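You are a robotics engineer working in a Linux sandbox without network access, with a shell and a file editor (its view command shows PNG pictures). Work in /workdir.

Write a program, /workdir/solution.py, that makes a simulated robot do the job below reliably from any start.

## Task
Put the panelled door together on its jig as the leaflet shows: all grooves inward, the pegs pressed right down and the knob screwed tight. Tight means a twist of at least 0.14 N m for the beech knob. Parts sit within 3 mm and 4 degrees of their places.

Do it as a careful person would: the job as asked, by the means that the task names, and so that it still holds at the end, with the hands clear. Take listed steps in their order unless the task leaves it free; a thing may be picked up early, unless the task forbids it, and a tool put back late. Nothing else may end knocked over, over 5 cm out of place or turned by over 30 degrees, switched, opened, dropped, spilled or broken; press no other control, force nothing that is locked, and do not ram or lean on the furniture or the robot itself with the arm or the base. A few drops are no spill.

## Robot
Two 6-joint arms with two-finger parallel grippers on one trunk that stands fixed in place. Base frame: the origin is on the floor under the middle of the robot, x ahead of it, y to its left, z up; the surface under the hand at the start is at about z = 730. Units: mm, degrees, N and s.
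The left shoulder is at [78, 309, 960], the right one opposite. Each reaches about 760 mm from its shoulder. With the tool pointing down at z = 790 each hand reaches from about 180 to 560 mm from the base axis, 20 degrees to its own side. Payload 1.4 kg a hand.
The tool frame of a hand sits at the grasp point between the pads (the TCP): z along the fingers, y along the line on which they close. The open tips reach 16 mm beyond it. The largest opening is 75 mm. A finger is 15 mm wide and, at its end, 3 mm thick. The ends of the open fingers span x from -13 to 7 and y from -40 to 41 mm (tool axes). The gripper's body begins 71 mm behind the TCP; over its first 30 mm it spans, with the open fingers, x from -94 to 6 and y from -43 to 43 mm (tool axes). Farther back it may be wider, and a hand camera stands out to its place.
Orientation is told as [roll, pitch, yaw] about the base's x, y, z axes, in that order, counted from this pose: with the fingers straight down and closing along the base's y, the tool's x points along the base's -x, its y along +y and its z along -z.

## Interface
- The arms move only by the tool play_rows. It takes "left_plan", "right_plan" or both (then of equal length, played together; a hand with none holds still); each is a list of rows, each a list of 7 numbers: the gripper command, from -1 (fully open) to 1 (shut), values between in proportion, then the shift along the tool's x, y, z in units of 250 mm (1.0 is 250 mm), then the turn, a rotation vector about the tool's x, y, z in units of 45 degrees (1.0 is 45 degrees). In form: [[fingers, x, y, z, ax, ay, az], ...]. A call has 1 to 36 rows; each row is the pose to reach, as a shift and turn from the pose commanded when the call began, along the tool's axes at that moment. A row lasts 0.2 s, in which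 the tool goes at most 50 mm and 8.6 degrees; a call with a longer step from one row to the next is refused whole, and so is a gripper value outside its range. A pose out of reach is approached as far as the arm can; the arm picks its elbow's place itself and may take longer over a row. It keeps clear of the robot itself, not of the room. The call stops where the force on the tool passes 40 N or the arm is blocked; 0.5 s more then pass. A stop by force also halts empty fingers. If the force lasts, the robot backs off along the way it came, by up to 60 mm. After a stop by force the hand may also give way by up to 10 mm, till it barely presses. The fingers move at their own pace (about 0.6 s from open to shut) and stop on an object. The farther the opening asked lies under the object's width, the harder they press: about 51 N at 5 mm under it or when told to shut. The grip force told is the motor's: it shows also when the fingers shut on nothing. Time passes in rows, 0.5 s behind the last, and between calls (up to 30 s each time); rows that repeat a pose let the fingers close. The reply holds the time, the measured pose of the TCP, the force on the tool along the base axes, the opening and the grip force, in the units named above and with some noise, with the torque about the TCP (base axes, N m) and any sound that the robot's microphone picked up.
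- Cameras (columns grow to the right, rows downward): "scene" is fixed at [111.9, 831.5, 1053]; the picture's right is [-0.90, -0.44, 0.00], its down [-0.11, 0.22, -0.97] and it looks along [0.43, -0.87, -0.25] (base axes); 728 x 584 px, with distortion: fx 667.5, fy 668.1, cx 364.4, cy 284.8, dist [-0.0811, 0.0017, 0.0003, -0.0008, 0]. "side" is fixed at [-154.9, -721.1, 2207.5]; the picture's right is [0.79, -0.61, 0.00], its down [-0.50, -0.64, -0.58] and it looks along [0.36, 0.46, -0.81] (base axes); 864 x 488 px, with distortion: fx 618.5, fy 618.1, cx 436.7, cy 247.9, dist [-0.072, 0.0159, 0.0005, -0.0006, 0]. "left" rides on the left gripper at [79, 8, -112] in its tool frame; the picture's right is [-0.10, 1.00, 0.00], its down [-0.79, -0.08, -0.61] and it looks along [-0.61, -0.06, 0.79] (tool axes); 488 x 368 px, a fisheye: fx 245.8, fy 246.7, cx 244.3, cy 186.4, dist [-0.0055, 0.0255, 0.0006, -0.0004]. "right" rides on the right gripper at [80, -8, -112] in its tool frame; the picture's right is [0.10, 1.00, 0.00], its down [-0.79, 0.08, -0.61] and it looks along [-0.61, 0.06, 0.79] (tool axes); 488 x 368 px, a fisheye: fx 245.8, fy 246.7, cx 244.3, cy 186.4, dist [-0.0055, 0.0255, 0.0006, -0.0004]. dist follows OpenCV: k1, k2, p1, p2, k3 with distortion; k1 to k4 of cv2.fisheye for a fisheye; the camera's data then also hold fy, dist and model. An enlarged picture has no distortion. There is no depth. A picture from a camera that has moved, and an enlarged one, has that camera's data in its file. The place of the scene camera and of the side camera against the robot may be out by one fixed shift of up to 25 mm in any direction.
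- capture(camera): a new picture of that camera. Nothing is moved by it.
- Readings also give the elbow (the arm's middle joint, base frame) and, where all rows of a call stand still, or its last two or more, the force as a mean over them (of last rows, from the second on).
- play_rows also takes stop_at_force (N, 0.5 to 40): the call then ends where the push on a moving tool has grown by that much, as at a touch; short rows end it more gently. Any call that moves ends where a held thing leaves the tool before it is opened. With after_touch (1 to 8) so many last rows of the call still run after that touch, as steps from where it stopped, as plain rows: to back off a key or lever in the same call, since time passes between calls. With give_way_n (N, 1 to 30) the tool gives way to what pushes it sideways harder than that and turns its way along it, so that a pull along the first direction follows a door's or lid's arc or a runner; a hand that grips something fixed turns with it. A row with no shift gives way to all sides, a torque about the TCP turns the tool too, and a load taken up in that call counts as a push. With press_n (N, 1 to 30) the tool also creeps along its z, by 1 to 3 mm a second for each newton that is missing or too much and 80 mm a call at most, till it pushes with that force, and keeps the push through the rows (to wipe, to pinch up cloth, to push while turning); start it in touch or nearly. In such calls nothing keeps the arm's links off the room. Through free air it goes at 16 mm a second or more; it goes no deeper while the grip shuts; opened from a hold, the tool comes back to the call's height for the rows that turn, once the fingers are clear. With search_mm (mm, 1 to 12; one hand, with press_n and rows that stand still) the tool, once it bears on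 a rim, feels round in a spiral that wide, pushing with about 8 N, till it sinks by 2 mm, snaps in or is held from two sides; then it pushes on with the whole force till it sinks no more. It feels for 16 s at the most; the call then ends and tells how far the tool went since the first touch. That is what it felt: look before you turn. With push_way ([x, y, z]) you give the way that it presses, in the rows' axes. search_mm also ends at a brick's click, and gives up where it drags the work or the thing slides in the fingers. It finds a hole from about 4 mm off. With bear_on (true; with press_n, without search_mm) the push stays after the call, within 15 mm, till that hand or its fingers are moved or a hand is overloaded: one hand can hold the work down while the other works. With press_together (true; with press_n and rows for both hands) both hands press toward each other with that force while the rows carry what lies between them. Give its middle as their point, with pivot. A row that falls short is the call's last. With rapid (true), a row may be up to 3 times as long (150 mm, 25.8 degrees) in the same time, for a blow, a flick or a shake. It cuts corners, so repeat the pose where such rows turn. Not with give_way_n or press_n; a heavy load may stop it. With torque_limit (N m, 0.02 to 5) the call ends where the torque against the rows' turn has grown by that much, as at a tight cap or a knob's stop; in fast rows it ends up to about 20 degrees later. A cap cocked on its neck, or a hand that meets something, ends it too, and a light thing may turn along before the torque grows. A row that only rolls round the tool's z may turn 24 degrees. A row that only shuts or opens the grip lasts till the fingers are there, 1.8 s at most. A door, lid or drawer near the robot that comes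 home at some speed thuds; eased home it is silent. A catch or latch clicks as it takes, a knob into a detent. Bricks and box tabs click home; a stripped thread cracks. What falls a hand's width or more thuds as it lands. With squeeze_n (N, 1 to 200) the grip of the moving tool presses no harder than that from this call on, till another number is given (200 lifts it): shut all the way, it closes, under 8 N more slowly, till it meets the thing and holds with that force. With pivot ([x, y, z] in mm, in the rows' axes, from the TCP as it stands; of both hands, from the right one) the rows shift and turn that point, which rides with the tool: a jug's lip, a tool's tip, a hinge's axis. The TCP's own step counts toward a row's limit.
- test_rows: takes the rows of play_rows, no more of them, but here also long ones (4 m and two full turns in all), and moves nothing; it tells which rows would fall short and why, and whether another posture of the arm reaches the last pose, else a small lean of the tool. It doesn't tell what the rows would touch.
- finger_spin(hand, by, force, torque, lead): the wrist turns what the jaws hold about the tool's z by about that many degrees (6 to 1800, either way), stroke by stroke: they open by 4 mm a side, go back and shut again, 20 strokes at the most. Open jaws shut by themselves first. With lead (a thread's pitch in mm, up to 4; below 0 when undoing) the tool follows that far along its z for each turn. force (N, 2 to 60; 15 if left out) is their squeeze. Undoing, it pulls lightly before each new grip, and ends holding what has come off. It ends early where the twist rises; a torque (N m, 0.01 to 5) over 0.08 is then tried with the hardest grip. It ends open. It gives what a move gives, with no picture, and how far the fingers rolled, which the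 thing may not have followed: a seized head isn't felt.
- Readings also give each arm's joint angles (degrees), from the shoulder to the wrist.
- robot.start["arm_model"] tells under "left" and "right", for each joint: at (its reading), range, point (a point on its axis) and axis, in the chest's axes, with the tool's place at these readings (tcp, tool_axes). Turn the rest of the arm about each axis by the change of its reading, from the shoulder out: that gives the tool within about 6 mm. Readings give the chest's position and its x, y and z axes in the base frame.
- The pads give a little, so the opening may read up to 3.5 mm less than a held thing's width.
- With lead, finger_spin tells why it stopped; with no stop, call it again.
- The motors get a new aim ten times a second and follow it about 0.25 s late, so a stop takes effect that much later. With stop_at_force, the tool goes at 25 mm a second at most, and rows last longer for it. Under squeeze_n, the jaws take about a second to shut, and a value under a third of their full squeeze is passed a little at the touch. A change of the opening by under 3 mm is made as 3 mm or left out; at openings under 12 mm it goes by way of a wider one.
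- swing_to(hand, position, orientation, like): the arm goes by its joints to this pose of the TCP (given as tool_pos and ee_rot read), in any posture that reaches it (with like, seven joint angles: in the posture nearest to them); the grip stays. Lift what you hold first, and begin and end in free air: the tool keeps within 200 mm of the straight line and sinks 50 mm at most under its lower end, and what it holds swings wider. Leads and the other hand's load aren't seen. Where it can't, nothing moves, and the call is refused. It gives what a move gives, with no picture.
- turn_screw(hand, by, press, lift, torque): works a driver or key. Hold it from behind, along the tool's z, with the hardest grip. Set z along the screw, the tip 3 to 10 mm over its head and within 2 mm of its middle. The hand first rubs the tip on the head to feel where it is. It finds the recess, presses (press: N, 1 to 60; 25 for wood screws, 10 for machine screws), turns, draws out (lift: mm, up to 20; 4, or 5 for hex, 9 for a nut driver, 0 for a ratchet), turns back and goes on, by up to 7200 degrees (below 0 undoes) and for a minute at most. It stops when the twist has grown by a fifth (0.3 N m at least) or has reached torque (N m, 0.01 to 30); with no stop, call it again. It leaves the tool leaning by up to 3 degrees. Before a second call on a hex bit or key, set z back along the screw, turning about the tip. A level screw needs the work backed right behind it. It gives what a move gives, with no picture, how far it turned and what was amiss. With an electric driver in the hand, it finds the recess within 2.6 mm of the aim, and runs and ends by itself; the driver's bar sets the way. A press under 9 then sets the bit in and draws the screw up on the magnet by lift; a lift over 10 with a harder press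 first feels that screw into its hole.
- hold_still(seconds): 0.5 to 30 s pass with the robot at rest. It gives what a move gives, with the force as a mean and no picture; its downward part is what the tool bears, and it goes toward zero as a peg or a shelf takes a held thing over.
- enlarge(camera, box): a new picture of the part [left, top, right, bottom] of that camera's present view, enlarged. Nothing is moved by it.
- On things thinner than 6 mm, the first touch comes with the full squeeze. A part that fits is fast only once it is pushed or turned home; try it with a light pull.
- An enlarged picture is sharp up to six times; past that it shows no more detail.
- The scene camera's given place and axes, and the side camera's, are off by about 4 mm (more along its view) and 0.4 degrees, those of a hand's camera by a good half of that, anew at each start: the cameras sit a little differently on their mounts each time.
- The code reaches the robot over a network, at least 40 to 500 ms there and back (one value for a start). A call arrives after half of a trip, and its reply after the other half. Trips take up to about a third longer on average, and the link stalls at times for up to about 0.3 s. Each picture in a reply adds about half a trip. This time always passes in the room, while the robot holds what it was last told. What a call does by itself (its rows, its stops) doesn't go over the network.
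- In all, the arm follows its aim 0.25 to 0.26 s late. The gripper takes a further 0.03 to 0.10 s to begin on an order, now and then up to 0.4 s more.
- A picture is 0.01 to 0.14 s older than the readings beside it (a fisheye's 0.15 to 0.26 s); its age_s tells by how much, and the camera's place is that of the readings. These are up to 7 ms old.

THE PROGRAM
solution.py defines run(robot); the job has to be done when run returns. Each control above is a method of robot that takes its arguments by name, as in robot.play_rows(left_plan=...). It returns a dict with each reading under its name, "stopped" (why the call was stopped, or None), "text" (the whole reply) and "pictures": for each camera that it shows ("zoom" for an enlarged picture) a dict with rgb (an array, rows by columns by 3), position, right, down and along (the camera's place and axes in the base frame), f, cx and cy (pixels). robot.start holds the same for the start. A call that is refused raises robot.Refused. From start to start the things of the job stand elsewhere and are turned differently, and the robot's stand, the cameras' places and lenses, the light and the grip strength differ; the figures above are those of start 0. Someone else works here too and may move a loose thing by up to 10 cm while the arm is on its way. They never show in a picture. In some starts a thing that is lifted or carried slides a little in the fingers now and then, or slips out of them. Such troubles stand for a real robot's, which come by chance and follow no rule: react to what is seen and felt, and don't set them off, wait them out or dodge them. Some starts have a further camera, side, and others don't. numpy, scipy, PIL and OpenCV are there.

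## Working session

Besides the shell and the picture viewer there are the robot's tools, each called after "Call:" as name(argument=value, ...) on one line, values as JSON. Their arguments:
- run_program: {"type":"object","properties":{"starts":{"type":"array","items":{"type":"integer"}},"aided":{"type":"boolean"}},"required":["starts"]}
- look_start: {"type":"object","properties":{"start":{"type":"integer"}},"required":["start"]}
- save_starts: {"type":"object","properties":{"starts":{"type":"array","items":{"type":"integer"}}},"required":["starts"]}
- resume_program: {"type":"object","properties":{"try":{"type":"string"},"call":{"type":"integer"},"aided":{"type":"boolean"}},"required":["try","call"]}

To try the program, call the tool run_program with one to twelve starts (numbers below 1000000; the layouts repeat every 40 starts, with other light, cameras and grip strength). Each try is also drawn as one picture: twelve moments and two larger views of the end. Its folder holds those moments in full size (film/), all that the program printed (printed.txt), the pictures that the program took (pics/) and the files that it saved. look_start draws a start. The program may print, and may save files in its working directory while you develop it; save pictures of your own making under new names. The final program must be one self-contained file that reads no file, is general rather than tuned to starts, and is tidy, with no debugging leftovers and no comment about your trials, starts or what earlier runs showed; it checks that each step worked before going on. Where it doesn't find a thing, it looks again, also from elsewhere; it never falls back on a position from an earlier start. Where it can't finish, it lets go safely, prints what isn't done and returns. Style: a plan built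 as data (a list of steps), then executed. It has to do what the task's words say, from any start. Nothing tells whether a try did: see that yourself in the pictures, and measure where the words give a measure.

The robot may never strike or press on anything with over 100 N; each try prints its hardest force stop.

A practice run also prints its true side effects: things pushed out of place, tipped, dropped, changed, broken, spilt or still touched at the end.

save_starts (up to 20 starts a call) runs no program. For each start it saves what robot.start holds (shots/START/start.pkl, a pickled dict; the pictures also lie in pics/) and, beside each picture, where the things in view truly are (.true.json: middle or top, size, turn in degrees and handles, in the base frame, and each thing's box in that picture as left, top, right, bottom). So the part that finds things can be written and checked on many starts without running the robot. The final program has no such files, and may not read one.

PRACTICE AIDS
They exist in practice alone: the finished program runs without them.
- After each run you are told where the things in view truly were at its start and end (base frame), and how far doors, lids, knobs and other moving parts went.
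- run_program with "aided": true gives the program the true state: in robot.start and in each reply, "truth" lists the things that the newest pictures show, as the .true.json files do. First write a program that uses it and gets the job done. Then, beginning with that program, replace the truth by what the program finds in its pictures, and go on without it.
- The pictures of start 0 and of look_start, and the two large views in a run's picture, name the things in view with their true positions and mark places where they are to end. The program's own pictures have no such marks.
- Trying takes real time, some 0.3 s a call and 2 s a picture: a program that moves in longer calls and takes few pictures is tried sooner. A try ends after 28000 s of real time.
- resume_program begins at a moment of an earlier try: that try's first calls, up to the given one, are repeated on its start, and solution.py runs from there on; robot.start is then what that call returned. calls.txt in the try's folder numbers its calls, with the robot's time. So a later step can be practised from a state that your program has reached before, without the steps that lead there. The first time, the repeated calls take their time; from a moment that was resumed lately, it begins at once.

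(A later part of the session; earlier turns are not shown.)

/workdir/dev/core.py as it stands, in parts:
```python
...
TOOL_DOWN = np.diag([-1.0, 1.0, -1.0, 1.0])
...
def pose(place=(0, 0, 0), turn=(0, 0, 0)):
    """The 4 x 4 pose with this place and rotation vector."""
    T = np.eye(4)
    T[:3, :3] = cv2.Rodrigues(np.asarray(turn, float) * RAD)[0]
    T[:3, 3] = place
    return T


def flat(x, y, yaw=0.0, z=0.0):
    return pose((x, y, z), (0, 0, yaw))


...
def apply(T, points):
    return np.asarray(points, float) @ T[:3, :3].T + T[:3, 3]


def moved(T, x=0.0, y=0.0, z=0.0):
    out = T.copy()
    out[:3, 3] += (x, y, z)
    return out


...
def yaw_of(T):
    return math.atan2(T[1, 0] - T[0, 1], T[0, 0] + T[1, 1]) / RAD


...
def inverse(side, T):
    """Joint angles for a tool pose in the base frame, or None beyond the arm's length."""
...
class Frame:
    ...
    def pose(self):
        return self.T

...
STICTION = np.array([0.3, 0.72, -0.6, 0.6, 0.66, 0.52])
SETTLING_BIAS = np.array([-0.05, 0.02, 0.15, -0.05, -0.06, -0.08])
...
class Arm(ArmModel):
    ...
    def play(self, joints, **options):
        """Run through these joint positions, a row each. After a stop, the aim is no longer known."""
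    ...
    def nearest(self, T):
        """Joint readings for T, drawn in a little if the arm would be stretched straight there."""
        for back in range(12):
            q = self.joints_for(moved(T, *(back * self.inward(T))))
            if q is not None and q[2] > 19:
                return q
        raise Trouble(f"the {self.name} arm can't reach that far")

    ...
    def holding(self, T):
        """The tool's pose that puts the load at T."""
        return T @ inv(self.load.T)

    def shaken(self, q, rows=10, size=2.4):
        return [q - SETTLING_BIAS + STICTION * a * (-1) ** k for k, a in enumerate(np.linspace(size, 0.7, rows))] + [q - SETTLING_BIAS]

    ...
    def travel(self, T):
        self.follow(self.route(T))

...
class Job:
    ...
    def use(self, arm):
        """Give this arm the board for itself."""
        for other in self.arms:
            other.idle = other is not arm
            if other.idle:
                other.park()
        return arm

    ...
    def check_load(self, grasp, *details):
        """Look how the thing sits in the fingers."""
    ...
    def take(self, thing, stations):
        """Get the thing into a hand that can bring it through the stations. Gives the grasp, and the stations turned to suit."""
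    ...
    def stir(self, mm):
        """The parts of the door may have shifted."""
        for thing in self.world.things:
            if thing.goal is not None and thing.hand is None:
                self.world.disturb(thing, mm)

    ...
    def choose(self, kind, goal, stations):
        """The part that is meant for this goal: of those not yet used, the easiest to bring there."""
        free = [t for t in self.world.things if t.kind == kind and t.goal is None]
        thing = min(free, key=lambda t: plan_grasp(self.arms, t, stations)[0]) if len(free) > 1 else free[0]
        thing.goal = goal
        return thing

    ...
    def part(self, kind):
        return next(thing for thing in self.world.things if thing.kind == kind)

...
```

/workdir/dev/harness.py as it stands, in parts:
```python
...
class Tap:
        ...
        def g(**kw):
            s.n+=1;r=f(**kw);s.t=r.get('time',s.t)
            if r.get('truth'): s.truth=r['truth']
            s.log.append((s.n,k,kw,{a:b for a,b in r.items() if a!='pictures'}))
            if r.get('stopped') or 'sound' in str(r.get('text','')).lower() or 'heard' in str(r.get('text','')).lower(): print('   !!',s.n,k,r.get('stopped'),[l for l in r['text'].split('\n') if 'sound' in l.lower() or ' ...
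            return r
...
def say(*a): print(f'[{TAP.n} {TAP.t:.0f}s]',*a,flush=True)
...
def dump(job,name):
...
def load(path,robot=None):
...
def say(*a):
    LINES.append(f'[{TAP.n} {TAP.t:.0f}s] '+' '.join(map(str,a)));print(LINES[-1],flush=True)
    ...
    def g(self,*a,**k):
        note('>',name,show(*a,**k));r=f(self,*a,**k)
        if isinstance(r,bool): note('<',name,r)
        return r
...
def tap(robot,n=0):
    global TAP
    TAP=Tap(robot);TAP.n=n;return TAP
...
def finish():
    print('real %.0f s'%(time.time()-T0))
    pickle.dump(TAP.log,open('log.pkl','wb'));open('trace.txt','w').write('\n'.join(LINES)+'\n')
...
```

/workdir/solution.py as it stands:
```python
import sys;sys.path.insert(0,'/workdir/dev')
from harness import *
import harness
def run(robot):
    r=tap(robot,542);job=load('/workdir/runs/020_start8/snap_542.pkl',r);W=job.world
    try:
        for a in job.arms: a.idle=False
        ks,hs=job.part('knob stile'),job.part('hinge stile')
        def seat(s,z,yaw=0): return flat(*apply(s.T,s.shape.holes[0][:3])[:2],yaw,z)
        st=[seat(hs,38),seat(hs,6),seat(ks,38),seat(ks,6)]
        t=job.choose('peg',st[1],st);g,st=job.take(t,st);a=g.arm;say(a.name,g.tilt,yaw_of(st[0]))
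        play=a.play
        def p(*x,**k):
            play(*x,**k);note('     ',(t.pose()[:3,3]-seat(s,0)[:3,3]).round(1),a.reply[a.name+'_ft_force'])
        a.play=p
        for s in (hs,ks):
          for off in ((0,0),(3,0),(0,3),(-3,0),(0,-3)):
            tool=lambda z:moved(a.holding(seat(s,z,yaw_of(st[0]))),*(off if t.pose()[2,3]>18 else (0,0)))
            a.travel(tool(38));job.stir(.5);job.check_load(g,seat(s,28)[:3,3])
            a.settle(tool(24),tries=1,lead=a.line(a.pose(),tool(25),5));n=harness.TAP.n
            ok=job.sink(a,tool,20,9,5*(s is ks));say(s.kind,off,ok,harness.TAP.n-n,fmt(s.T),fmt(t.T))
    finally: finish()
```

```bash
cd /workdir; grep -v look runs/025_start8/trace.txt | cut -c1-90
```

```text
[542 0s] > pick peg right off0 tilt0
[549 1115s] < pick True
[550 1115s] right 0 119.99999999999999
[551 1121s]       [ 0.4 -1.4 41.9] [-1.1, -0.6, -0.8]
[554 1125s]       [-0.7  0.1 22.5] [-0.5, -0.7, 0.1]
[555 1127s]       [ 2.7  1.3 19.1] [-0.4, -0.1, 2.3]
[556 1129s]       [ 2.9  1.3 18.9] [-0.6, 0.0, 1.1]
[557 1133s]       [ 3.5  2.5 19.4] [-0.5, 0.8, 3.1]
[558 1136s]       [ 2.8  2.5 19.4] [0.5, -0.6, 2.3]
[559 1140s]       [ 3.3 -0.2 19.1] [0.0, -1.1, 2.3]
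[560 1143s]       [ 3.8 -0.2 18.9] [-0.5, 0.0, 3.2]
[561 1147s]       [ 6.1  2.3 18.8] [0.8, 1.4, 4.0]
[561 1147s] hinge stile (0, 0) False 7 (69.2 -0.3 -0.0|0.0 0.0 90.0) (2.2 -0.2 39.3|-19.1 
[562 1149s]       [ 2.9  0.4 38.2] [-0.8, 0.1, -0.3]
[565 1153s]       [ 2.   0.4 23.4] [-1.1, -1.2, 0.0]
[566 1155s]       [ 5.3  1.1 19.2] [0.2, 0.6, -0.1]
[567 1157s]       [ 5.7  0.6 18.9] [-0.3, 1.6, 1.4]
[568 1161s]       [ 6.1  2.  18.8] [-0.6, -0.3, 2.8]
[569 1164s]       [ 6.9  1.7 19.1] [0.7, 1.6, 3.4]
[570 1168s]       [ 7.  -0.4 18.7] [0.9, -0.3, 2.0]
[571 1171s]       [ 8.3  0.8 18.4] [0.8, 0.0, 3.6]
[572 1175s]       [ 9.1  3.2 18.5] [-1.6, 0.2, 2.1]
[572 1175s] hinge stile (3, 0) False 7 (69.2 -0.3 -0.0|0.0 0.0 90.0) (2.1 -0.0 39.2|-19.5 
[573 1177s]       [-1.2  2.5 34.5] [1.2, 0.5, -0.1]
[576 1180s]       [-1.8  2.9 22.4] [-0.8, -0.6, -0.5]
[577 1183s]       [ 0.6  3.1 18.9] [0.7, -0.1, 0.7]
[578 1185s]       [ 1.2  3.4 18.7] [-0.1, 1.0, 1.4]
[579 1188s]       [ 3.1  4.4 18.6] [-1.3, -1.0, 0.8]
[580 1192s]       [ 4.   5.4 19. ] [1.4, 0.1, 1.9]
[581 1196s]       [ 4.6  2.3 18.8] [1.6, -1.2, -0.1]
[582 1200s]       [ 5.7  2.9 18.6] [1.5, 0.2, 2.4]
[583 1203s]       [ 6.4  5.8 18.6] [0.9, 0.0, 1.5]
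[583 1203s] hinge stile (0, 3) False 7 (69.2 -0.3 -0.0|0.0 0.0 90.0) (1.9 0.1 38.9|-23.2 -
[584 1205s]       [-4.4 -1.1 34.4] [-0.5, -0.1, -0.7]
[587 1209s]       [-3.5  0.5 22.4] [-0.6, 0.3, 0.2]
[588 1211s]       [-1.9  0.1 18.7] [-1.2, -0.9, 1.6]
[589 1213s]       [-1.4  0.1 18.2] [-2.8, -0.7, -0.3]
[590 1217s]       [ 0.2  1.6 18.8] [0.4, 0.4, 3.4]
[591 1220s]       [ 1.6  1.3 18.5] [-0.5, -1.7, 2.2]
[592 1224s]       [-1.1 -1.8 10.5] [1.3, -0.3, 0.0]
[593 1226s]       [-0.3 -1.4  4.2] [-1.4, -0.1, 0.1]
[593 1226s] hinge stile (-3, 0) True 6 (69.2 -0.3 -0.0|0.0 0.0 90.0) (1.8 0.1 38.8|-24.5 -
[594 1228s]       [-1.3 -0.9 34.1] [-1.1, 0.1, 0.3]
[597 1232s]       [-1.  -4.7 23.6] [-1.8, -0.1, 0.3]
[598 1234s]       [ 1.7 -3.9 18.8] [-2.3, -1.5, 0.4]
[599 1237s]       [ 2.3 -3.4 18.8] [1.1, 1.0, 3.8]
[600 1240s]       [ 2.6 -1.6 19. ] [0.9, -0.7, 3.7]
[601 1244s]       [ 3.9  1.  18.9] [1.3, 1.7, 2.9]
[602 1247s]       [ 5.  -1.8 18.7] [1.2, 1.0, 3.4]
[603 1251s]       [ 4.7 -1.1 18.8] [1.2, 1.4, 3.0]
[604 1255s]       [ 6.3 -0.7 18.7] [-0.5, -0.7, 2.5]
[604 1255s] hinge stile (0, -3) False 7 (69.2 -0.3 -0.0|0.0 0.0 90.0) (1.6 0.1 38.6|-20.6 
[605 1258s]       [ 0.2  0.1 36.7] [0.4, 0.4, -0.3]
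[608 1262s]       [-0.5  0.4 23.5] [0.5, 0.8, -0.6]
[609 1264s]       [ 1.9  1.  19.3] [0.5, 1.4, 2.0]
[610 1266s]       [ 2.2  1.  19.1] [-1.6, 0.2, 5.4]
[611 1270s]       [ 2.   0.9 19.1] [-1.4, -1.4, 2.4]
[612 1274s]       [ 1.9  1.2 19.2] [-1.4, -1.0, 3.6]
[613 1277s]       [ 1.6  2.  18.9] [-0.6, -0.5, 4.0]
[614 1281s]       [ 2.3  1.3 19.1] [-1.5, -0.9, 3.5]
[615 1284s]       [ 2.2  1.6 19.1] [-1.6, -1.2, 6.1]
[615 1284s] knob stile (0, 0) False 7 (-93.2 -0.3 -0.0|0.0 0.0 89.7) (1.3 0.1 38.4|-26.6 -
[616 1286s]       [ 1.2 -0.7 34.8] [-0.9, -0.3, 0.1]
[619 1290s]       [ 2.3 -0.4 23.8] [-0.9, 0.1, 0.0]
[620 1292s]       [ 4.5 -0.2 19.7] [-1.3, -1.2, 1.2]
[621 1295s]       [ 4.5  0.  19.5] [0.2, 1.5, 6.6]
[622 1298s]       [ 4.6  0.3 19.4] [-1.4, -0.9, 4.3]
[623 1302s]       [ 4.9  0.4 19.4] [-1.4, -1.0, 4.0]
[624 1305s]       [ 4.8  1.3 19.6] [-1.0, -0.8, 4.1]
[625 1309s]       [ 5.3  0.9 19.4] [-1.2, -0.7, 4.5]
[626 1313s]       [ 5.5  1.5 19.3] [-1.2, -0.4, 5.2]
[626 1313s] knob stile (3, 0) False 7 (-93.0 -0.3 -0.0|0.0 0.0 89.8) (1.2 0.1 38.3|-44.0 -
[627 1315s]       [-0.   0.8 37.2] [-0.2, -0.7, -0.1]
[630 1319s]       [-0.3  3.1 22.4] [-0.2, 1.0, -0.9]
[631 1321s]       [ 1.7  4.7 19.6] [-0.7, -0.4, 3.1]
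[632 1323s]       [ 1.9  4.5 19.4] [-1.1, 0.2, 4.3]
[633 1326s]       [ 1.9  4.4 19.4] [-0.5, -0.5, 2.5]
[634 1330s]       [ 2.1  5.8 19.6] [-1.9, -1.3, 2.8]
[635 1334s]       [ 3.   5.3 19.7] [-0.4, 0.1, 3.8]
[636 1337s]       [ 3.1  5.5 19.5] [-1.1, -0.2, 5.5]
[637 1341s]       [ 2.5  6.4 19.3] [-1.7, -1.3, 5.2]
[637 1341s] knob stile (0, 3) False 7 (-93.0 -0.3 -0.0|0.0 0.0 89.8) (1.1 0.1 38.2|-45.5 -
[638 1343s]       [-4.6 -1.3 36.7] [0.3, 0.0, 0.4]
[641 1347s]       [-4.9  0.2 23.5] [-0.8, -1.0, 0.5]
[642 1349s]       [-1.3  1.6 19.5] [-0.6, 0.4, 2.3]
[643 1351s]       [-1.2  1.7 19.3] [-0.3, -0.4, 5.3]
[644 1355s]       [-1.   1.6 19.3] [-0.5, -0.3, 3.3]
[645 1358s]       [-0.8  2.  19.3] [-0.1, -0.4, 4.6]
[646 1362s]       [-0.9  2.5 19.4] [-1.1, -2.1, 3.3]
[647 1366s]       [ 0.2  2.1 19.3] [-0.6, -0.4, 6.4]
[648 1369s]       [-0.3  2.8 19.3] [-2.4, -0.9, 5.5]
[648 1369s] knob stile (-3, 0) False 7 (-92.9 -0.3 -0.0|0.0 0.0 89.8) (1.1 0.1 38.2|-55.1 
[649 1371s]       [-2.7 -2.9 35.6] [-0.2, 0.5, -0.2]
[652 1375s]       [-1.5 -4.1 24.7] [-0.9, -0.6, 1.0]
[653 1377s]       [-0.2 -2.7 16.7] [0.6, 0.8, -1.4]
[654 1379s]       [ 0.6 -1.7  8.4] [-0.4, 0.5, 0.0]
[654 1379s] knob stile (0, -3) True 2 (-92.9 -0.4 0.0|0.0 0.0 89.9) (0.9 0.2 38.0|-64.7 -1
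```

```bash
cd /workdir; for r in 005_start1 006_start1 007_start6 008_start1 009_start1 010_start1 014_start8; do echo "== $r $(wc -l < runs/$r/calls.txt)"; wc -l runs/$r/solution.py; head -c 300 runs/$r/printed.txt; done; tail -32 runs/009_start1/solution.py | cut -c1-200
```

```text
== 005_start1 7
17 runs/005_start1/solution.py
/workdir/runs/005_start1 True
-- play ['stopped', 'text', 'time', 'left_tool_pos', 'left_ee_rot', 'left_ft_force', 'left_moment', 'left_finger_gap', 'left_gripper_force', 'left_joint angles', 'left_elbow', 'right_tool_pos', 'right_ee_rot', 'right_ft_force', 'right_moment', 'right_finger_gap', 'right== 006_start1 71
38 runs/006_start1/solution.py
a [445, 395, 900] [0, 0, 0] [443.8, 397.3, 902.3] [0.4, -0.3, 0.5] [-12.8, 38.9, 0.0, 69.9, 70.7, 90.3, -12.2] [-1.6, 0.3, -0.1] None
b [325, 395, 860] [0, 0, 0] [326.1, 394.9, 858.6] [0.3, 0.4, 0.1] [-16.9, 17.6, 0.0, 112.8, 49.9, 90.4, -16.8] [1.2, 0.2, 0.1] None
c [445, 395, 830] [0, 0, 0] [444.0== 007_start6 12
19 runs/007_start6/solution.py
== 008_start1 75
23 runs/008_start1/solution.py
 [395. 235. 850.] [ 0.5 -0.1 -0.2] [ 0.   -0.03  0.01  0.11 -0.02 -0.1 ] [0.61, -0.03, 0.2] [0.01, 0.0, -0.02] None
[ 9.73 30.05 96.63 53.32 90.    9.73]
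j1 [394.33 234.86 849.85] [ 0.57 -0.06  0.05] [ 0.04  0.13 -0.14  0.28  0.1   0.09] [0.23, -0.06, 0.07] [0.0, 0.0, 0.0] None
j2 [393.66 234.73 849== 009_start1 36
24 runs/009_start1/solution.py
side -1 75.0
front -1 75.0
frontshut 1 0.0
back -1 75.0
h-1 -1 75.0
h-0.5 -0.5 56.0
h0 0 37.9
h0.5 0.5 19.0
h0.8 0.8 8.0
h1 1 0.0
== 010_start1 115
25 runs/010_start1/solution.py
plain mean [-1.11  0.09 -1.74] sd [0.72 1.14 2.43] q [ 0.04  0.2   0.13  0.01 -0.02 -0.03] [0.19 0.42 0.28 0.19 0.27 0.24] 8
comp mean [-0.31 -0.2  -0.5 ] sd [0.69 0.64 1.78] q [ 0.04  0.08 -0.    0.02 -0.01  0.02] [0.08 0.29 0.21 0.22 0.14 0.15] 17
kick mean [-0.68  0.24 -0.95] sd [0.72 1.01 2.14] == 014_start8 83
15 runs/014_start8/solution.py
Traceback (most recent call last):
  File "solution.py", line 11, in run
    a.playimport sys;sys.path.insert(0,'/workdir/dev')
import numpy as np, pickle
from vis0 import *
np.set_printoptions(precision=2,suppress=True,linewidth=200)
def run(robot):
    h='left';log=[]
    sc=Cam(robot.start['pictures']['scene'])
    def shot(tag,p,o,g,hand=False):
        robot.swing_to(hand=h,position=p,orientation=o)
        r=robot.play_rows(left_plan=[[g,0,0,0,0,0,0]]*5)
        e=dict(tag=tag,read=r,pics=[])
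        if hand:
            e['pics']=[robot.capture(camera=h)['pictures'][h],robot.enlarge(camera=h,box=[144,90,344,290])['pictures']['zoom']]
        else:
            u=sc.proj(xf(inv(sc.T),np.array([p])+[0,0,70]))[0]
            e['pics']=[robot.enlarge(camera='scene',box=[int(max(u[0]-170,0)),int(max(u[1]-150,0)),int(u[0]+170),int(u[1]+150)])['pictures']['zoom']]
        print(tag,g,r['left_finger_gap']);log.append(e)
    p=[370,330,960]
    shot('side',p,[-12,0,21],-1)
    shot('front',p,[0,-12,111],-1)
    shot('frontshut',p,[0,-12,111],1)
    shot('back',p,[0,12,-69],-1)
    for g in(-1,-.5,0,.5,.8,1): shot(f'h{g}',[420,620,800],[0,0,30],g,True)
    pickle.dump(log,open('log.pkl','wb'))
```

```bash
cd /workdir; cat runs/010_start1/printed.txt | cut -c1-200; cat > solution.py <<'E'
import sys;sys.path.insert(0,'/workdir/dev')
from harness import *
import harness
def run(robot):
    r=tap(robot,542);job=load('/workdir/runs/020_start8/snap_542.pkl',r);W=job.world;D=[]
    try:
        a=job.use(job.arms[1])
        for x in (66,-90):
            T=flat(x,-138,120,90)@TOOL_DOWN;a.travel(T);q0=a.nearest(T);a.play(a.shaken(q0))
            s=np.array([1,1,1,-1,1,1])
            for k in list(np.arange(0,1.65,.15))+list(np.arange(1.35,-1.6,-.15))+list(np.arange(-1.35,1.6,.15)):
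                a.play([q0+s*k]);D.append((x,k,(a.q-q0)*s))
    finally: pickle.dump(D,open('D.pkl','wb'));finish()
E
```

```text
plain mean [-1.11  0.09 -1.74] sd [0.72 1.14 2.43] q [ 0.04  0.2   0.13  0.01 -0.02 -0.03] [0.19 0.42 0.28 0.19 0.27 0.24] 8
comp mean [-0.31 -0.2  -0.5 ] sd [0.69 0.64 1.78] q [ 0.04  0.08 -0.    0.02 -0.01  0.02] [0.08 0.29 0.21 0.22 0.14 0.15] 17
kick mean [-0.68  0.24 -0.95] sd [0.72 1.01 2.14] q [-0.01  0.05  0.17 -0.06 -0.02  0.01] [0.07 0.21 0.36 0.35 0.23 0.13] 26
back mean [0.02 0.21 1.04] sd [0.61 0.43 0.98] q [-0.06 -0.18  0.05  0.03 -0.08 -0.08] [0.07 0.18 0.23 0.18 0.11 0.11] 39
d2 mean [-0.4   0.19 -0.84] sd [0.76 0.42 0.84] q [-0.02  0.07  0.09 -0.05 -0.04 -0.09] [0.07 0.12 0.16 0.19 0.11 0.11] 56
d3 mean [-0.74  0.46 -0.84] sd [0.61 0.32 0.58] q [-0.05  0.04  0.17 -0.03 -0.06 -0.07] [0.07 0.12 0.13 0.16 0.09 0.09] 80
d2l mean [-0.48  0.46 -0.61] sd [0.54 0.38 0.48] q [-0.06  0.01  0.15 -0.05 -0.07 -0.11] [0.07 0.08 0.18 0.17 0.11 0.11] 117
dh mean [-0.07  0.22 -0.62] sd [0.43 0.52 0.82] q [-0.05  0.09  0.01 -0.03 -0.09 -0.14] [0.07 0.12 0.16 0.16 0.08 0.13] 148
```

Call:
resume_program(try="020_start8", call=542)

```text
start 8: the program ran to its end; ended at 1193 s after 107 calls; force stops 0; side effects: none; picture: runs/026_start8/film.png
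truly, at the start (base frame, mm): knob stile middle [582.0, 55.0, 766.0], turned -90.0 degrees; end rail middle [497.0, 277.0, 760.0], turned -90.0 degrees; end rail middle [497.0, 417.0, 760.0], turned -90.0 degrees; middle rail middle [497.0, 347.0, 760.0], turned -90.0 degrees; long muntin middle [359.0, 345.0, 760.0], turned -90.0 degrees; short muntin middle [297.0, 325.0, 760.0], turned -90.0 degrees; long panel middle [563.0, -230.0, 759.0], turned -90.0 degrees; short panel middle [387.0, -177.0, 759.0], turned -90.0 degrees; long panel middle [476.0, -230.0, 759.0], turned -90.0 degrees; short panel middle [387.0, -294.0, 759.0], turned -90.0 degrees; walnut peg middle [307.0, -150.0, 769.0], turned -90.0 degrees; walnut peg middle [307.0, -188.0, 769.0], turned -90.0 degrees; walnut peg middle [307.0, -226.0, 769.0], turned -90.0 degrees; walnut peg middle [307.0, -264.0, 769.0], turned -90.0 degrees; beech knob middle [307.0, -317.0, 765.0], turned -90.0 degrees; door jig board middle [435.0, 55.0, 747.0], turned -90.0 degrees
truly, at the end (base frame, mm): knob stile middle [342.0, 54.0, 766.0], turned -90.0 degrees; end rail middle [423.0, -86.0, 760.0], turned -90.0 degrees; end rail middle [424.0, 195.0, 760.0], turned 90.0 degrees; middle rail middle [424.0, 81.0, 760.0], turned -90.0 degrees; long muntin middle [423.0, -1.0, 760.0], turned 90.0 degrees; short muntin middle [423.0, 137.0, 760.0], turned 90.0 degrees; long panel middle [384.0, -1.0, 759.0], turned 90.0 degrees; short panel middle [462.0, 137.0, 759.0], turned -90.0 degrees; long panel middle [461.0, -1.0, 759.0], turned -90.0 degrees; short panel middle [384.0, 137.0, 759.0], turned -90.0 degrees; walnut peg middle [307.0, -150.0, 769.0], turned -90.0 degrees; walnut peg middle [307.0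, -188.0, 769.0], turned -90.0 degrees; walnut peg middle [307.0, -226.0, 769.0], turned -90.0 degrees; walnut peg middle [307.0, -264.0, 769.0], turned -90.0 degrees; beech knob middle [307.0, -317.0, 765.0], turned -90.0 degrees; door jig board middle [435.0, 55.0, 747.0], turned -90.0 degrees
real 67 s
```

```bash
cd /workdir; cat > /tmp/plot.py <<'E'
import numpy as np,cv2
def panel(series,W=420,H=300,title='',lim=None):
    im=np.full((H,W,3),255,np.uint8);P=np.concatenate([np.array(s) for s in series]);lo,hi=(P.min(0),P.max(0)) if lim is None else map(np.array,lim)
    f=lambda p:np.c_[(np.array(p)[:,0]-lo[0])/(hi[0]-lo[0]+1e-9)*(W-20)+10,H-10-(np.array(p)[:,1]-lo[1])/(hi[1]-lo[1]+1e-9)*(H-20)].round().astype(np.int32)
    cv2.polylines(im,[f([(lo[0],0),(hi[0],0)]),f([(0,lo[1]),(0,hi[1])])],False,(190,190,190))
    for s,c in zip(series,[(200,0,0),(0,0,220),(0,150,0),(150,0,150),(0,150,150),(90,90,90)]*9):
        cv2.polylines(im,[f(s)],False,c,1,cv2.LINE_AA)
        for p in f(s): cv2.circle(im,tuple(map(int,p)),2,c,-1)
    cv2.putText(im,f'{title} x{lo[0]:.1f}..{hi[0]:.1f} y{lo[1]:.2f}..{hi[1]:.2f}',(5,12),0,.4,(0,0,0));return im
E
python3 - <<'E'
import sys;sys.path.insert(0,'/tmp')
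from plot import *
import pickle
D=pickle.load(open('/workdir/runs/026_start8/D.pkl','rb'))
P=[panel([[(k,q[j]) for x,k,q in D if x==X] for X in (66,-90)],title=f'j{j+1}',lim=((-1.6,-1.6),(1.6,1.6))) for j in range(6)]
cv2.imwrite('/tmp/s.png',np.vstack([np.hstack(P[:3]),np.hstack(P[3:])]))
E
```

```text
(no output)
```

View /tmp/s.png

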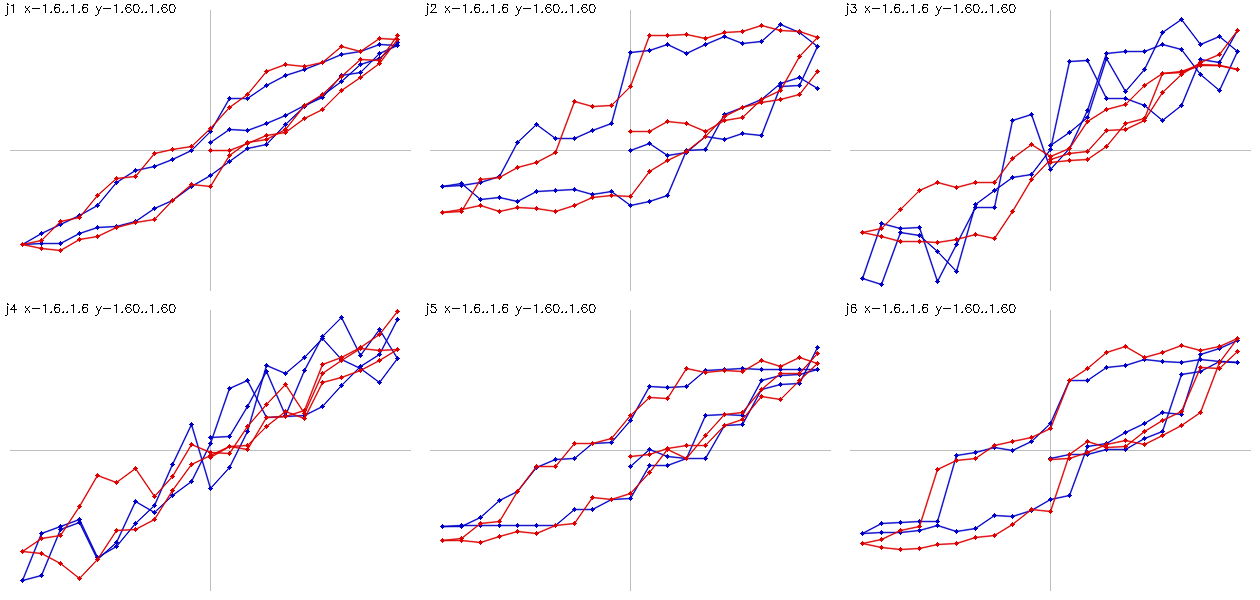

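```bash
cd /workdir; python3 - <<'E'
import pickle,numpy as np
np.set_printoptions(precision=2,suppress=True,linewidth=200)
D=pickle.load(open('runs/026_start8/D.pkl','rb'))
L=[e for e in pickle.load(open('runs/026_start8/log.pkl','rb')) if e[1]=='play_rows' and len(e[2].get('right_plan',[]))==1]
for (x,k,q),e in list(zip(D,L))[:34]:
    r=e[3];print(round(k,2),q,r['right_joint angles'],r['right_tool_pos'],r['right_ee_rot'],r['right_elbow'],r['time'])
E
```

```text
0.0 [ 0.09  0.    0.06  0.15 -0.18 -0.1 ] [30.8, 56.6, 0.0, 52.3, 71.3, 88.6, -87.2] [500.3, -83.6, 841.7] [0.2, -1.4, 118.1] [265.9, -177.0, 1105.0] 1109.3
0.15 [ 0.25  0.08  0.2   0.16  0.01 -0.04] [31.0, 56.7, 0.0, 52.4, 71.3, 88.7, -87.2] [499.3, -83.3, 840.6] [0.4, -1.2, 118.2] [266.1, -176.0, 1105.1] 1110.1
0.3 [ 0.23 -0.06  0.38  0.5  -0.07 -0.05] [31.0, 56.6, 0.0, 52.4, 71.0, 88.7, -87.2] [500.0, -82.7, 840.9] [0.1, -1.3, 118.2] [266.1, -176.0, 1105.1] 1110.9
0.45 [ 0.31 -0.03  1.05  0.9  -0.09  0.02] [31.1, 56.6, 0.0, 53.1, 70.6, 88.7, -87.1] [498.4, -82.9, 837.7] [0.4, -1.3, 118.2] [266.1, -176.0, 1105.1] 1111.6
0.6 [0.4  0.17 0.68 0.4  0.4  0.01] [31.1, 56.7, 0.0, 52.9, 71.0, 89.1, -87.1] [498.1, -83.8, 838.1] [0.7, -0.8, 118.3] [266.1, -175.0, 1105.1] 1112.4
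0.75 [0.52 0.13 0.93 0.92 0.41 0.13] [31.3, 56.7, 0.0, 53.1, 70.6, 89.1, -87.0] [498.5, -82.4, 837.3] [0.4, -0.8, 118.3] [266.1, -175.0, 1105.1] 1113.2
0.9 [0.61 0.2  1.34 1.31 0.4  0.22] [31.3, 56.8, 0.0, 53.5, 70.2, 89.1, -86.9] [497.7, -82.0, 834.9] [0.5, -0.8, 118.3] [266.1, -175.0, 1105.1] 1113.9
1.05 [0.86 0.17 1.5  1.52 0.8  0.87] [31.6, 56.8, 0.0, 53.6, 70.0, 89.6, -86.3] [497.1, -81.2, 834.7] [0.4, -0.4, 117.9] [265.1, -174.0, 1104.8] 1114.7
1.2 [0.89 0.73 1.21 1.08 0.86 0.9 ] [31.6, 57.4, 0.0, 53.3, 70.4, 89.6, -86.3] [495.6, -82.0, 831.5] [1.1, -0.3, 117.9] [266.1, -172.9, 1101.8] 1115.4
1.35 [1.1  0.74 1.3  1.39 0.87 1.02] [31.8, 57.4, 0.0, 53.3, 70.1, 89.6, -86.1] [495.4, -80.0, 831.0] [0.9, -0.3, 118.0] [265.9, -172.1, 1101.9] 1116.2
1.5 [1.19 1.19 1.13 1.06 0.93 1.01] [32.0, 57.8, 0.0, 53.3, 70.4, 89.7, -86.1] [493.8, -80.3, 828.2] [1.5, -0.2, 118.1] [265.8, -171.0, 1101.1] 1117.0
1.35 [1.21 1.35 0.69 0.77 0.93 1.02] [31.9, 57.9, 0.0, 52.9, 70.7, 89.7, -86.1] [494.2, -79.9, 828.8] [1.5, -0.2, 118.1] [266.9, -171.1, 1100.1] 1117.7
1.2 [1.13 1.44 0.87 0.94 0.92 1.04] [31.9, 58.0, 0.0, 53.2, 70.4, 89.7, -86.2] [494.2, -80.7, 827.3] [1.6, -0.2, 118.0] [266.9, -171.1, 1100.1] 1118.7
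1.05 [1.1  1.25 1.16 1.04 0.92 1.01] [31.8, 57.9, 0.0, 53.2, 70.5, 89.7, -86.2] [493.9, -81.2, 827.6] [1.6, -0.2, 118.0] [266.9, -171.1, 1100.1] 1119.4
0.9 [1.01 1.23 1.21 1.28 0.94 1.02] [31.7, 57.8, 0.0, 53.4, 70.2, 89.7, -86.2] [494.9, -81.5, 827.5] [1.4, -0.2, 117.9] [266.9, -172.1, 1101.0] 1120.2
0.75 [0.93 1.3  1.13 1.06 0.92 1.04] [31.7, 57.9, 0.0, 53.4, 70.4, 89.7, -86.2] [494.6, -82.4, 827.3] [1.6, -0.2, 117.8] [267.1, -172.0, 1100.2] 1121.0
0.6 [0.86 1.21 1.14 0.88 0.92 0.97] [31.6, 57.9, 0.0, 53.2, 70.6, 89.7, -86.2] [494.4, -83.2, 828.0] [1.7, -0.2, 117.8] [267.1, -172.0, 1100.2] 1121.7
0.45 [0.74 1.11 1.11 0.97 0.73 0.95] [31.5, 57.7, 0.0, 53.2, 70.5, 89.5, -86.3] [495.2, -83.3, 828.8] [1.5, -0.4, 117.7] [267.1, -172.9, 1100.9] 1122.5
0.3 [0.59 1.21 0.46 0.22 0.72 0.8 ] [31.3, 57.7, 0.0, 52.8, 71.1, 89.5, -86.4] [495.6, -84.5, 830.8] [1.7, -0.4, 117.7] [268.0, -173.1, 1101.0] 1123.2
0.15 [ 0.6   1.14  0.02 -0.19  0.73  0.8 ] [31.3, 57.7, 0.0, 52.2, 71.6, 89.5, -86.4] [496.0, -84.2, 833.3] [1.6, -0.4, 117.7] [268.0, -173.1, 1101.0] 1124.0
0.0 [ 0.22  1.12 -0.22 -0.43  0.34  0.31] [31.0, 57.8, 0.0, 51.9, 72.0, 89.1, -86.9] [497.3, -85.9, 834.2] [1.6, -0.8, 117.8] [269.1, -174.9, 1100.9] 1124.8
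-0.15 [-0.    0.31  0.41  0.29  0.1   0.1 ] [30.7, 56.8, 0.0, 52.8, 71.0, 88.8, -87.1] [499.5, -85.9, 837.9] [0.7, -1.1, 117.8] [267.0, -177.1, 1104.9] 1125.5
-0.3 [-0.1   0.22  0.34 -0.16  0.08  0.  ] [30.6, 56.8, 0.0, 52.6, 71.5, 88.8, -87.2] [498.7, -87.3, 838.9] [1.0, -1.1, 117.8] [267.0, -177.1, 1104.9] 1126.3
-0.45 [-0.18  0.13 -0.65 -0.63 -0.09  0.03] [30.6, 56.7, 0.0, 51.5, 72.1, 88.7, -87.2] [501.1, -86.1, 843.8] [0.4, -1.3, 117.7] [267.0, -178.2, 1104.8] 1127.0
-0.6 [-0.23  0.14 -0.65 -0.83 -0.1  -0.03] [30.5, 56.8, 0.0, 51.4, 72.3, 88.7, -87.2] [500.6, -86.9, 843.8] [0.6, -1.3, 117.7] [267.0, -178.2, 1104.8] 1127.8
-0.75 [-0.37  0.29 -1.07 -1.09 -0.2  -0.06] [30.3, 56.8, 0.0, 51.3, 72.4, 88.5, -87.3] [501.4, -87.4, 844.3] [0.6, -1.4, 117.6] [267.8, -178.1, 1105.0] 1128.6
-0.9 [-0.63  0.09 -1.5  -1.23 -0.47 -0.81] [30.1, 56.7, 0.0, 50.6, 72.7, 88.3, -88.0] [504.0, -87.6, 847.6] [0.1, -1.7, 118.1] [268.2, -179.0, 1104.9] 1129.3
-1.05 [-0.74 -0.29 -0.88 -0.79 -0.57 -0.82] [30.0, 56.3, 0.0, 51.3, 72.2, 88.2, -88.0] [504.1, -88.3, 848.0] [-0.1, -1.8, 118.0] [268.1, -180.1, 1106.0] 1130.1
-1.2 [-0.85 -0.37 -0.89 -0.87 -0.77 -0.82] [29.9, 56.2, 0.0, 51.4, 72.2, 88.0, -88.0] [504.1, -88.7, 848.5] [-0.1, -2.0, 117.9] [268.2, -180.8, 1106.9] 1130.8
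-1.35 [-0.95 -0.4  -0.83 -0.95 -0.87 -0.83] [29.8, 56.2, 0.0, 51.4, 72.4, 87.9, -88.0] [503.9, -89.5, 848.5] [0.0, -2.1, 117.8] [268.2, -180.8, 1106.9] 1131.6
-1.5 [-1.07 -0.41 -1.46 -1.48 -0.87 -0.95] [29.6, 56.1, 0.0, 50.9, 72.9, 87.9, -88.1] [504.9, -90.1, 851.3] [-0.1, -2.1, 117.8] [268.0, -182.1, 1107.2] 1132.4
-1.35 [-1.06 -0.38 -1.53 -1.43 -0.86 -0.93] [29.7, 56.1, 0.0, 50.9, 72.7, 87.9, -88.1] [505.3, -89.8, 851.4] [-0.2, -2.1, 117.8] [268.0, -182.1, 1107.2] 1133.1
-1.2 [-1.07 -0.56 -0.93 -0.9  -0.86 -0.93] [29.7, 56.0, 0.0, 51.2, 72.4, 87.9, -88.1] [505.2, -89.9, 850.2] [-0.3, -2.1, 117.8] [268.0, -182.1, 1107.2] 1133.9
-1.05 [-0.95 -0.54 -0.97 -0.82 -0.86 -0.92] [29.8, 56.0, 0.0, 51.3, 72.2, 87.9, -88.1] [505.2, -88.8, 850.2] [-0.4, -2.1, 117.9] [267.1, -180.9, 1107.9] 1134.6
```

```bash
cd /workdir; cat > /tmp/jb.py <<'E'
import sys;sys.path.insert(0,'/workdir/dev');sys.path.insert(0,'/tmp')
from harness import *
from plot import *
job=load('runs/020_start8/snap_542.pkl');cmd={a.name:a.command for a in job.arms}
R=[]
for n,k,kw,r in pickle.load(open(f'/workdir/runs/026_start8/log.pkl','rb')):
    if k!='play_rows': continue
    a='left' if 'left_plan' in kw else 'right';s=1 if a=='left' else -1
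    rows=np.array(kw[a+'_plan']);P=[cmd[a]@pose(x[1:4]*250,x[4:]*45) for x in rows];cmd[a]=P[-1]
    if len(rows)==1:
        T=P[-1].copy();U=T.copy();U[:3,3]=U[:3,3].round()
        q=np.delete(r[a+'_joint angles'],2);R.append((inverse(s,T),inverse(s,U),q,T[:3,3]))
R=R[:51]
for qa,qu,q,p in R[:34]: print(p,(q-qa)[1:4],(qu-qa)[1:4])
A=np.array([r[2]-r[0] for r in R]);B=np.array([r[1]-r[0] for r in R]);print([np.corrcoef(A[:,j],B[:,j])[0,1] for j in range(5)])
E
OMP_NUM_THREADS=1 python3 /tmp/jb.py
```

```text
[500.54 -84.95 842.12] [ 0.01  0.12 -0.15] [ 0.13 -0.22  0.09]
[499.78 -84.42 840.34] [-0.04  0.07  0.  ] [ 0.15 -0.2   0.05]
[499.02 -83.89 838.57] [-0.29 -0.08 -0.15] [-0.04 -0.02  0.06]
[498.24 -83.37 836.8 ] [-0.44  0.47 -0.4 ] [-0.01 -0.02  0.03]
[497.47 -82.85 835.03] [-0.49  0.12  0.15] [-0.16  0.31 -0.15]
[496.68 -82.34 833.27] [-0.64  0.17 -0.1 ] [ 0.17 -0.25  0.09]
[495.89 -81.84 831.5 ] [-0.69  0.42 -0.35] [-0.02 -0.08  0.1 ]
[495.09 -81.35 829.75] [-0.84  0.37 -0.4 ] [ 0.03 -0.11  0.08]
[494.28 -80.86 827.99] [-0.39 -0.08  0.15] [-0.11  0.2  -0.09]
[493.47 -80.37 826.24] [-0.54 -0.23  0.  ] [-0.06  0.16 -0.11]
[492.66 -79.89 824.49] [-0.29 -0.38  0.45] [ 0.1  -0.08 -0.02]
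[493.47 -80.37 826.24] [-0.04 -0.63  0.6 ] [-0.06  0.16 -0.11]
[494.28 -80.86 827.99] [ 0.21 -0.18  0.15] [-0.11  0.2  -0.09]
[495.09 -81.35 829.75] [ 0.26 -0.03  0.1 ] [ 0.03 -0.11  0.08]
[495.89 -81.84 831.5 ] [ 0.31  0.32 -0.35] [-0.02 -0.08  0.1 ]
[496.68 -82.34 833.27] [ 0.56  0.47 -0.3 ] [ 0.17 -0.25  0.09]
[497.47 -82.85 835.03] [ 0.71  0.42 -0.25] [-0.16  0.31 -0.15]
[498.24 -83.37 836.8 ] [ 0.66  0.57 -0.5 ] [-0.01 -0.02  0.03]
[499.02 -83.89 838.57] [ 0.81  0.32 -0.05] [-0.04 -0.02  0.06]
[499.78 -84.42 840.34] [ 0.96 -0.13  0.3 ] [ 0.15 -0.2   0.05]
[500.54 -84.95 842.12] [ 1.21 -0.28  0.55] [ 0.13 -0.22  0.09]
[501.29 -85.49 843.9 ] [ 0.36  0.77 -0.6 ] [-0.   -0.01  0.02]
[502.04 -86.03 845.68] [ 0.51  0.72 -0.25] [-0.01 -0.05  0.06]
[502.78 -86.59 847.47] [ 0.56 -0.23  0.2 ] [ 0.01  0.09 -0.1 ]
[503.51 -87.14 849.26] [ 0.81 -0.18  0.25] [ 0.18 -0.28  0.1 ]
[504.23 -87.7  851.05] [ 0.96 -0.13  0.2 ] [-0.12  0.24 -0.12]
[504.95 -88.27 852.84] [ 1.01 -0.68  0.35] [ 0.06 -0.15  0.09]
[505.66 -88.85 854.64] [ 0.76  0.17 -0.3 ] [ 0.07 -0.22  0.15]
[506.36 -89.43 856.44] [ 0.81  0.42 -0.45] [-0.03  0.16 -0.13]
[507.06 -90.01 858.24] [ 0.96  0.57 -0.4 ] [-0.01  0.08 -0.07]
[507.75 -90.6  860.05] [ 1.01  0.22 -0.05] [ 0.01 -0.01  0.  ]
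[507.06 -90.01 858.24] [ 0.86  0.07 -0.1 ] [-0.01  0.08 -0.07]
[506.36 -89.43 856.44] [ 0.61  0.22 -0.25] [-0.03  0.16 -0.13]
[505.66 -88.85 854.64] [ 0.46  0.17 -0.3 ] [ 0.07 -0.22  0.15]
[np.float64(-0.13137646530163433), np.float64(0.07992949549013868), np.float64(-0.0351548552355416), np.float64(-0.1360282646178485), np.float64(0.15113827715578548)]
```

```bash
cd /workdir; cat >> /tmp/jb.py <<'E'
print('----')
job=load('runs/020_start8/snap_542.pkl');cmd={a.name:a.command for a in job.arms}
R=[]
for n,k,kw,r in pickle.load(open(f'/workdir/runs/026_start8/log.pkl','rb')):
    if k!='play_rows': continue
    a='left' if 'left_plan' in kw else 'right';s=1 if a=='left' else -1
    rows=np.array(kw[a+'_plan']);P=[cmd[a]@pose(x[1:4]*250,x[4:]*45) for x in rows];cmd[a]=P[-1]
    if len(rows)==1: R.append((P[-1].copy(),np.delete(r[a+'_joint angles'],2)))
R=R[:51]
qa=np.array([inverse(-1,T) for T,q in R]);A=np.array([q for T,q in R])-qa
J=np.array([[inverse(-1,moved(T,*e))-inverse(-1,T) for e in np.eye(3)*.1] for T,q in R])*10
p=np.array([T[:3,3] for T,q in R]);d=np.sign(np.r_[1,np.diff(qa[:,0])])
for grid in (0.5,1,1.25,2,2.5):
  out=[]
  for o in itertools.product(np.arange(0,1,.1)*grid,repeat=3):
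    e=((p+o)/grid).round()*grid-(p+o);B=np.einsum('ni,nij->nj',e,J)
    X=np.c_[B[:,2],d,np.ones(len(d))];c=np.linalg.lstsq(X,A[:,2],rcond=None)[0];out.append((np.std(A[:,2]-X@c),np.array(o),c))
  out.sort(key=lambda o:o[0]);print(grid,A[:,2].std(),out[:2])
E
OMP_NUM_THREADS=1 python3 /tmp/jb.py | sed -n '/----/,$p'
```

```text
----
0.5 0.3589868909192124 [(np.float64(0.3358974592075318), array([0.35, 0.05, 0.45]), array([ 1.25, -0.06,  0.01])), (np.float64(0.3359286949946691), array([0.35, 0.05, 0.3 ]), array([ 1.2 , -0.06,  0.03]))]
1 0.3589868909192124 [(np.float64(0.3326928188669985), array([0.5, 0.2, 0.2]), array([-0.72, -0.05,  0.07])), (np.float64(0.3354380657939162), array([0.5, 0. , 0.2]), array([-0.61, -0.06,  0.04]))]
1.25 0.3589868909192124 [(np.float64(0.3359964575461237), array([1.  , 1.  , 0.38]), array([ 0.53, -0.05,  0.09])), (np.float64(0.3364305411445788), array([0.  , 0.12, 0.25]), array([-0.5 , -0.05,  0.07]))]
2 0.3589868909192124 [(np.float64(0.33562686141423514), array([0. , 1.2, 1.8]), array([-0.26, -0.06,  0.06])), (np.float64(0.3363308023743813), array([0. , 0.6, 0.6]), array([-0.29, -0.05,  0.05]))]
2.5 0.3589868909192124 [(np.float64(0.3343597542980241), array([0., 1., 0.]), array([-0.27, -0.05,  0.07])), (np.float64(0.33484290673913275), array([0.  , 0.75, 0.  ]), array([-0.25, -0.05,  0.06]))]
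```

```bash
cd /workdir; cat > solution.py <<'E'
import sys;sys.path.insert(0,'/workdir/dev')
from harness import *
import harness
def run(robot):
    r=tap(robot,542);job=load('/workdir/runs/020_start8/snap_542.pkl',r);W=job.world
    try:
        for a in job.arms: a.idle=False
        ks,hs=job.part('knob stile'),job.part('hinge stile')
        def seat(s,z,yaw=0): return flat(*apply(s.T,s.shape.holes[0][:3])[:2],yaw,z)
        st=[seat(hs,38),seat(hs,6),seat(ks,38),seat(ks,6)]
        t=job.choose('peg',st[1],st);g,st=job.take(t,st);a=g.arm
        B=SETTLING_BIAS;S=np.abs(STICTION);rng=np.random.default_rng(0)
        for s in (hs,ks):
            tool=lambda z:a.holding(seat(s,z,yaw_of(st[0])))
            a.travel(tool(38));job.stir(.5);job.check_load(g,seat(s,28)[:3,3])
            for v in 'ABCD':
                out=[]
                for i in range(9):
                    off=np.array([0,16.])+rng.normal(size=2)
                    up,down=[a.nearest(moved(tool(z),*off)) for z in (25,17)]
                    if v=='A':
                        lead=.8*S*np.tanh((down-up)/.15);rows=a.shaken(up,7)+[up+(down-up+lead)*k-B for k in (.4,.7,1)]
                    if v=='B':
                        q=a.nearest(moved(tool(20),*off));e=np.array([0,1,0,0,0,0.]);rows=a.shaken(q-.7*e,7)+[q-B+e*k for k in (.3,.7,1.1)]
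                    if v=='C':
                        hi=a.nearest(moved(tool(34),*off))+S*(2,0,0,0,2,2);lead=.7*S*np.tanh((down-hi)/.15);rows=[hi]*3+[hi+(down-hi)*k+lead-B for k in (.25,.5,.75,.9,1)]
                    if v=='D':
                        rows=[q-B+STICTION*k*(-1)**i for i,(q,k) in enumerate(zip([up]*4+list(np.linspace(up,down,7)),np.linspace(2.6,.9,11)))]+[down-B]
                    a.play(rows);out.append([*(t.pose()[:3,3]-seat(s,0)[:3,3]-(*off,0)),a.reply['right_ft_force'][2]])
                out=np.array(out[1:]);say(s.kind,v,out.mean(0),out.std(0))
    finally: finish()
E
```

```text
(no output)
```

Call:
resume_program(try="020_start8", call=542)

```text
start 8: the program ran to its end; ended at 1318 s after 86 calls; force stops 0; side effects: door peg0 is still touched; picture: runs/027_start8/film.png
truly, at the start (base frame, mm): knob stile middle [582.0, 55.0, 766.0], turned -90.0 degrees; end rail middle [497.0, 277.0, 760.0], turned -90.0 degrees; end rail middle [497.0, 417.0, 760.0], turned -90.0 degrees; middle rail middle [497.0, 347.0, 760.0], turned -90.0 degrees; long muntin middle [359.0, 345.0, 760.0], turned -90.0 degrees; short muntin middle [297.0, 325.0, 760.0], turned -90.0 degrees; long panel middle [563.0, -230.0, 759.0], turned -90.0 degrees; short panel middle [387.0, -177.0, 759.0], turned -90.0 degrees; long panel middle [476.0, -230.0, 759.0], turned -90.0 degrees; short panel middle [387.0, -294.0, 759.0], turned -90.0 degrees; walnut peg middle [307.0, -150.0, 769.0], turned -90.0 degrees; walnut peg middle [307.0, -188.0, 769.0], turned -90.0 degrees; walnut peg middle [307.0, -226.0, 769.0], turned -90.0 degrees; walnut peg middle [307.0, -264.0, 769.0], turned -90.0 degrees; beech knob middle [307.0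, -317.0, 765.0], turned -90.0 degrees; door jig board middle [435.0, 55.0, 747.0], turned -90.0 degrees
truly, at the end (base frame, mm): knob stile middle [342.0, 54.0, 766.0], turned -90.0 degrees; end rail middle [423.0, -86.0, 760.0], turned -90.0 degrees; end rail middle [424.0, 195.0, 760.0], turned 90.0 degrees; middle rail middle [424.0, 81.0, 760.0], turned -90.0 degrees; long muntin middle [423.0, -1.0, 760.0], turned 90.0 degrees; short muntin middle [423.0, 137.0, 760.0], turned 90.0 degrees; long panel middle [384.0, -1.0, 759.0], turned 90.0 degrees; short panel middle [462.0, 137.0, 759.0], turned -90.0 degrees; long panel middle [461.0, -1.0, 759.0], turned -90.0 degrees; short panel middle [384.0, 137.0, 759.0], turned -90.0 degrees; walnut peg middle [346.0, -66.0, 789.0], turned -2.0 degrees; walnut peg middle [307.0, -188.0, 769.0], turned -90.0 degrees; walnut peg middle [307.0, -226.0, 769.0], turned -90.0 degrees; walnut peg middle [307.0, -264.0, 769.0], turned -90.0 degrees; beech knob middle [307.0, -317.0, 765.0], turned -90.0 degrees; door jig board middle [435.0, 55.0, 747.0], turned -90.0 degrees
[562 1146s] hinge stile A [ 0.6   1.12 18.58  2.7 ] [0.91 0.85 0.46 1.67]
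[571 1171s] hinge stile B [-0.99  0.54 18.38  0.54] [1.17 0.52 0.74 0.64]
[580 1190s] hinge stile C [-0.09  0.99 17.74  1.59] [0.52 0.74 0.15 1.34]
[589 1217s] hinge stile D [ 0.68  0.88 19.57 -0.18] [0.54 0.47 1.32 0.43]
[601 1247s] knob stile A [ 0.54  1.61 18.18  2.58] [0.29 0.43 0.18 0.55]
[610 1272s] knob stile B [-0.57  0.01 17.97  0.82] [0.36 0.47 0.15 1.03]
[619 1291s] knob stile C [ 0.69  1.58 18.02  0.9 ] [0.36 0.41 0.26 0.88]
[628 1318s] knob stile D [ 0.7   0.91 19.65  0.14] [0.4  0.54 0.63 0.42]
real 269 s
```

```bash
cd /workdir; ls runs/027_start8/ runs/027_start8/pics | tr '\n' ' '; python3 - <<'E'
import cv2,glob,numpy as np
a=cv2.imread('runs/022_start8/pics/617_zoom.png');print(a.shape)
f=sorted(glob.glob('runs/027_start8/pics/*zoom.png'));b=cv2.imread(f[1])
o=cv2.imread(sorted(glob.glob('runs/027_start8/look*'))[-1]);print(o.shape)
k=5
c1=cv2.resize(a[235:375,195:295],None,fx=k,fy=k,interpolation=cv2.INTER_CUBIC)
c2=cv2.resize(b[200:340,195:295],None,fx=k,fy=k,interpolation=cv2.INTER_CUBIC)
c3=cv2.resize(o[260:442,634+253:634+383],(500,700),interpolation=cv2.INTER_CUBIC)
cv2.imwrite('/tmp/s.png',np.hstack([c1,c2,c3]))
E
```

```text
runs/027_start8/: calls.txt film film.png log.pkl look_0546.jpg look_0550.jpg look_0553.jpg look_0592.jpg pics printed.txt solution.py trace.txt  runs/027_start8/pics: 602_left.json 602_left.png 606_right.json 606_right.png 610_right.json 610_right.png 612_right.json 612_right.png 613_zoom.json 613_zoom.png 653_right.json 653_right.png 654_zoom.json 654_zoom.png (488, 488, 3)
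(634, 1268, 3)
```

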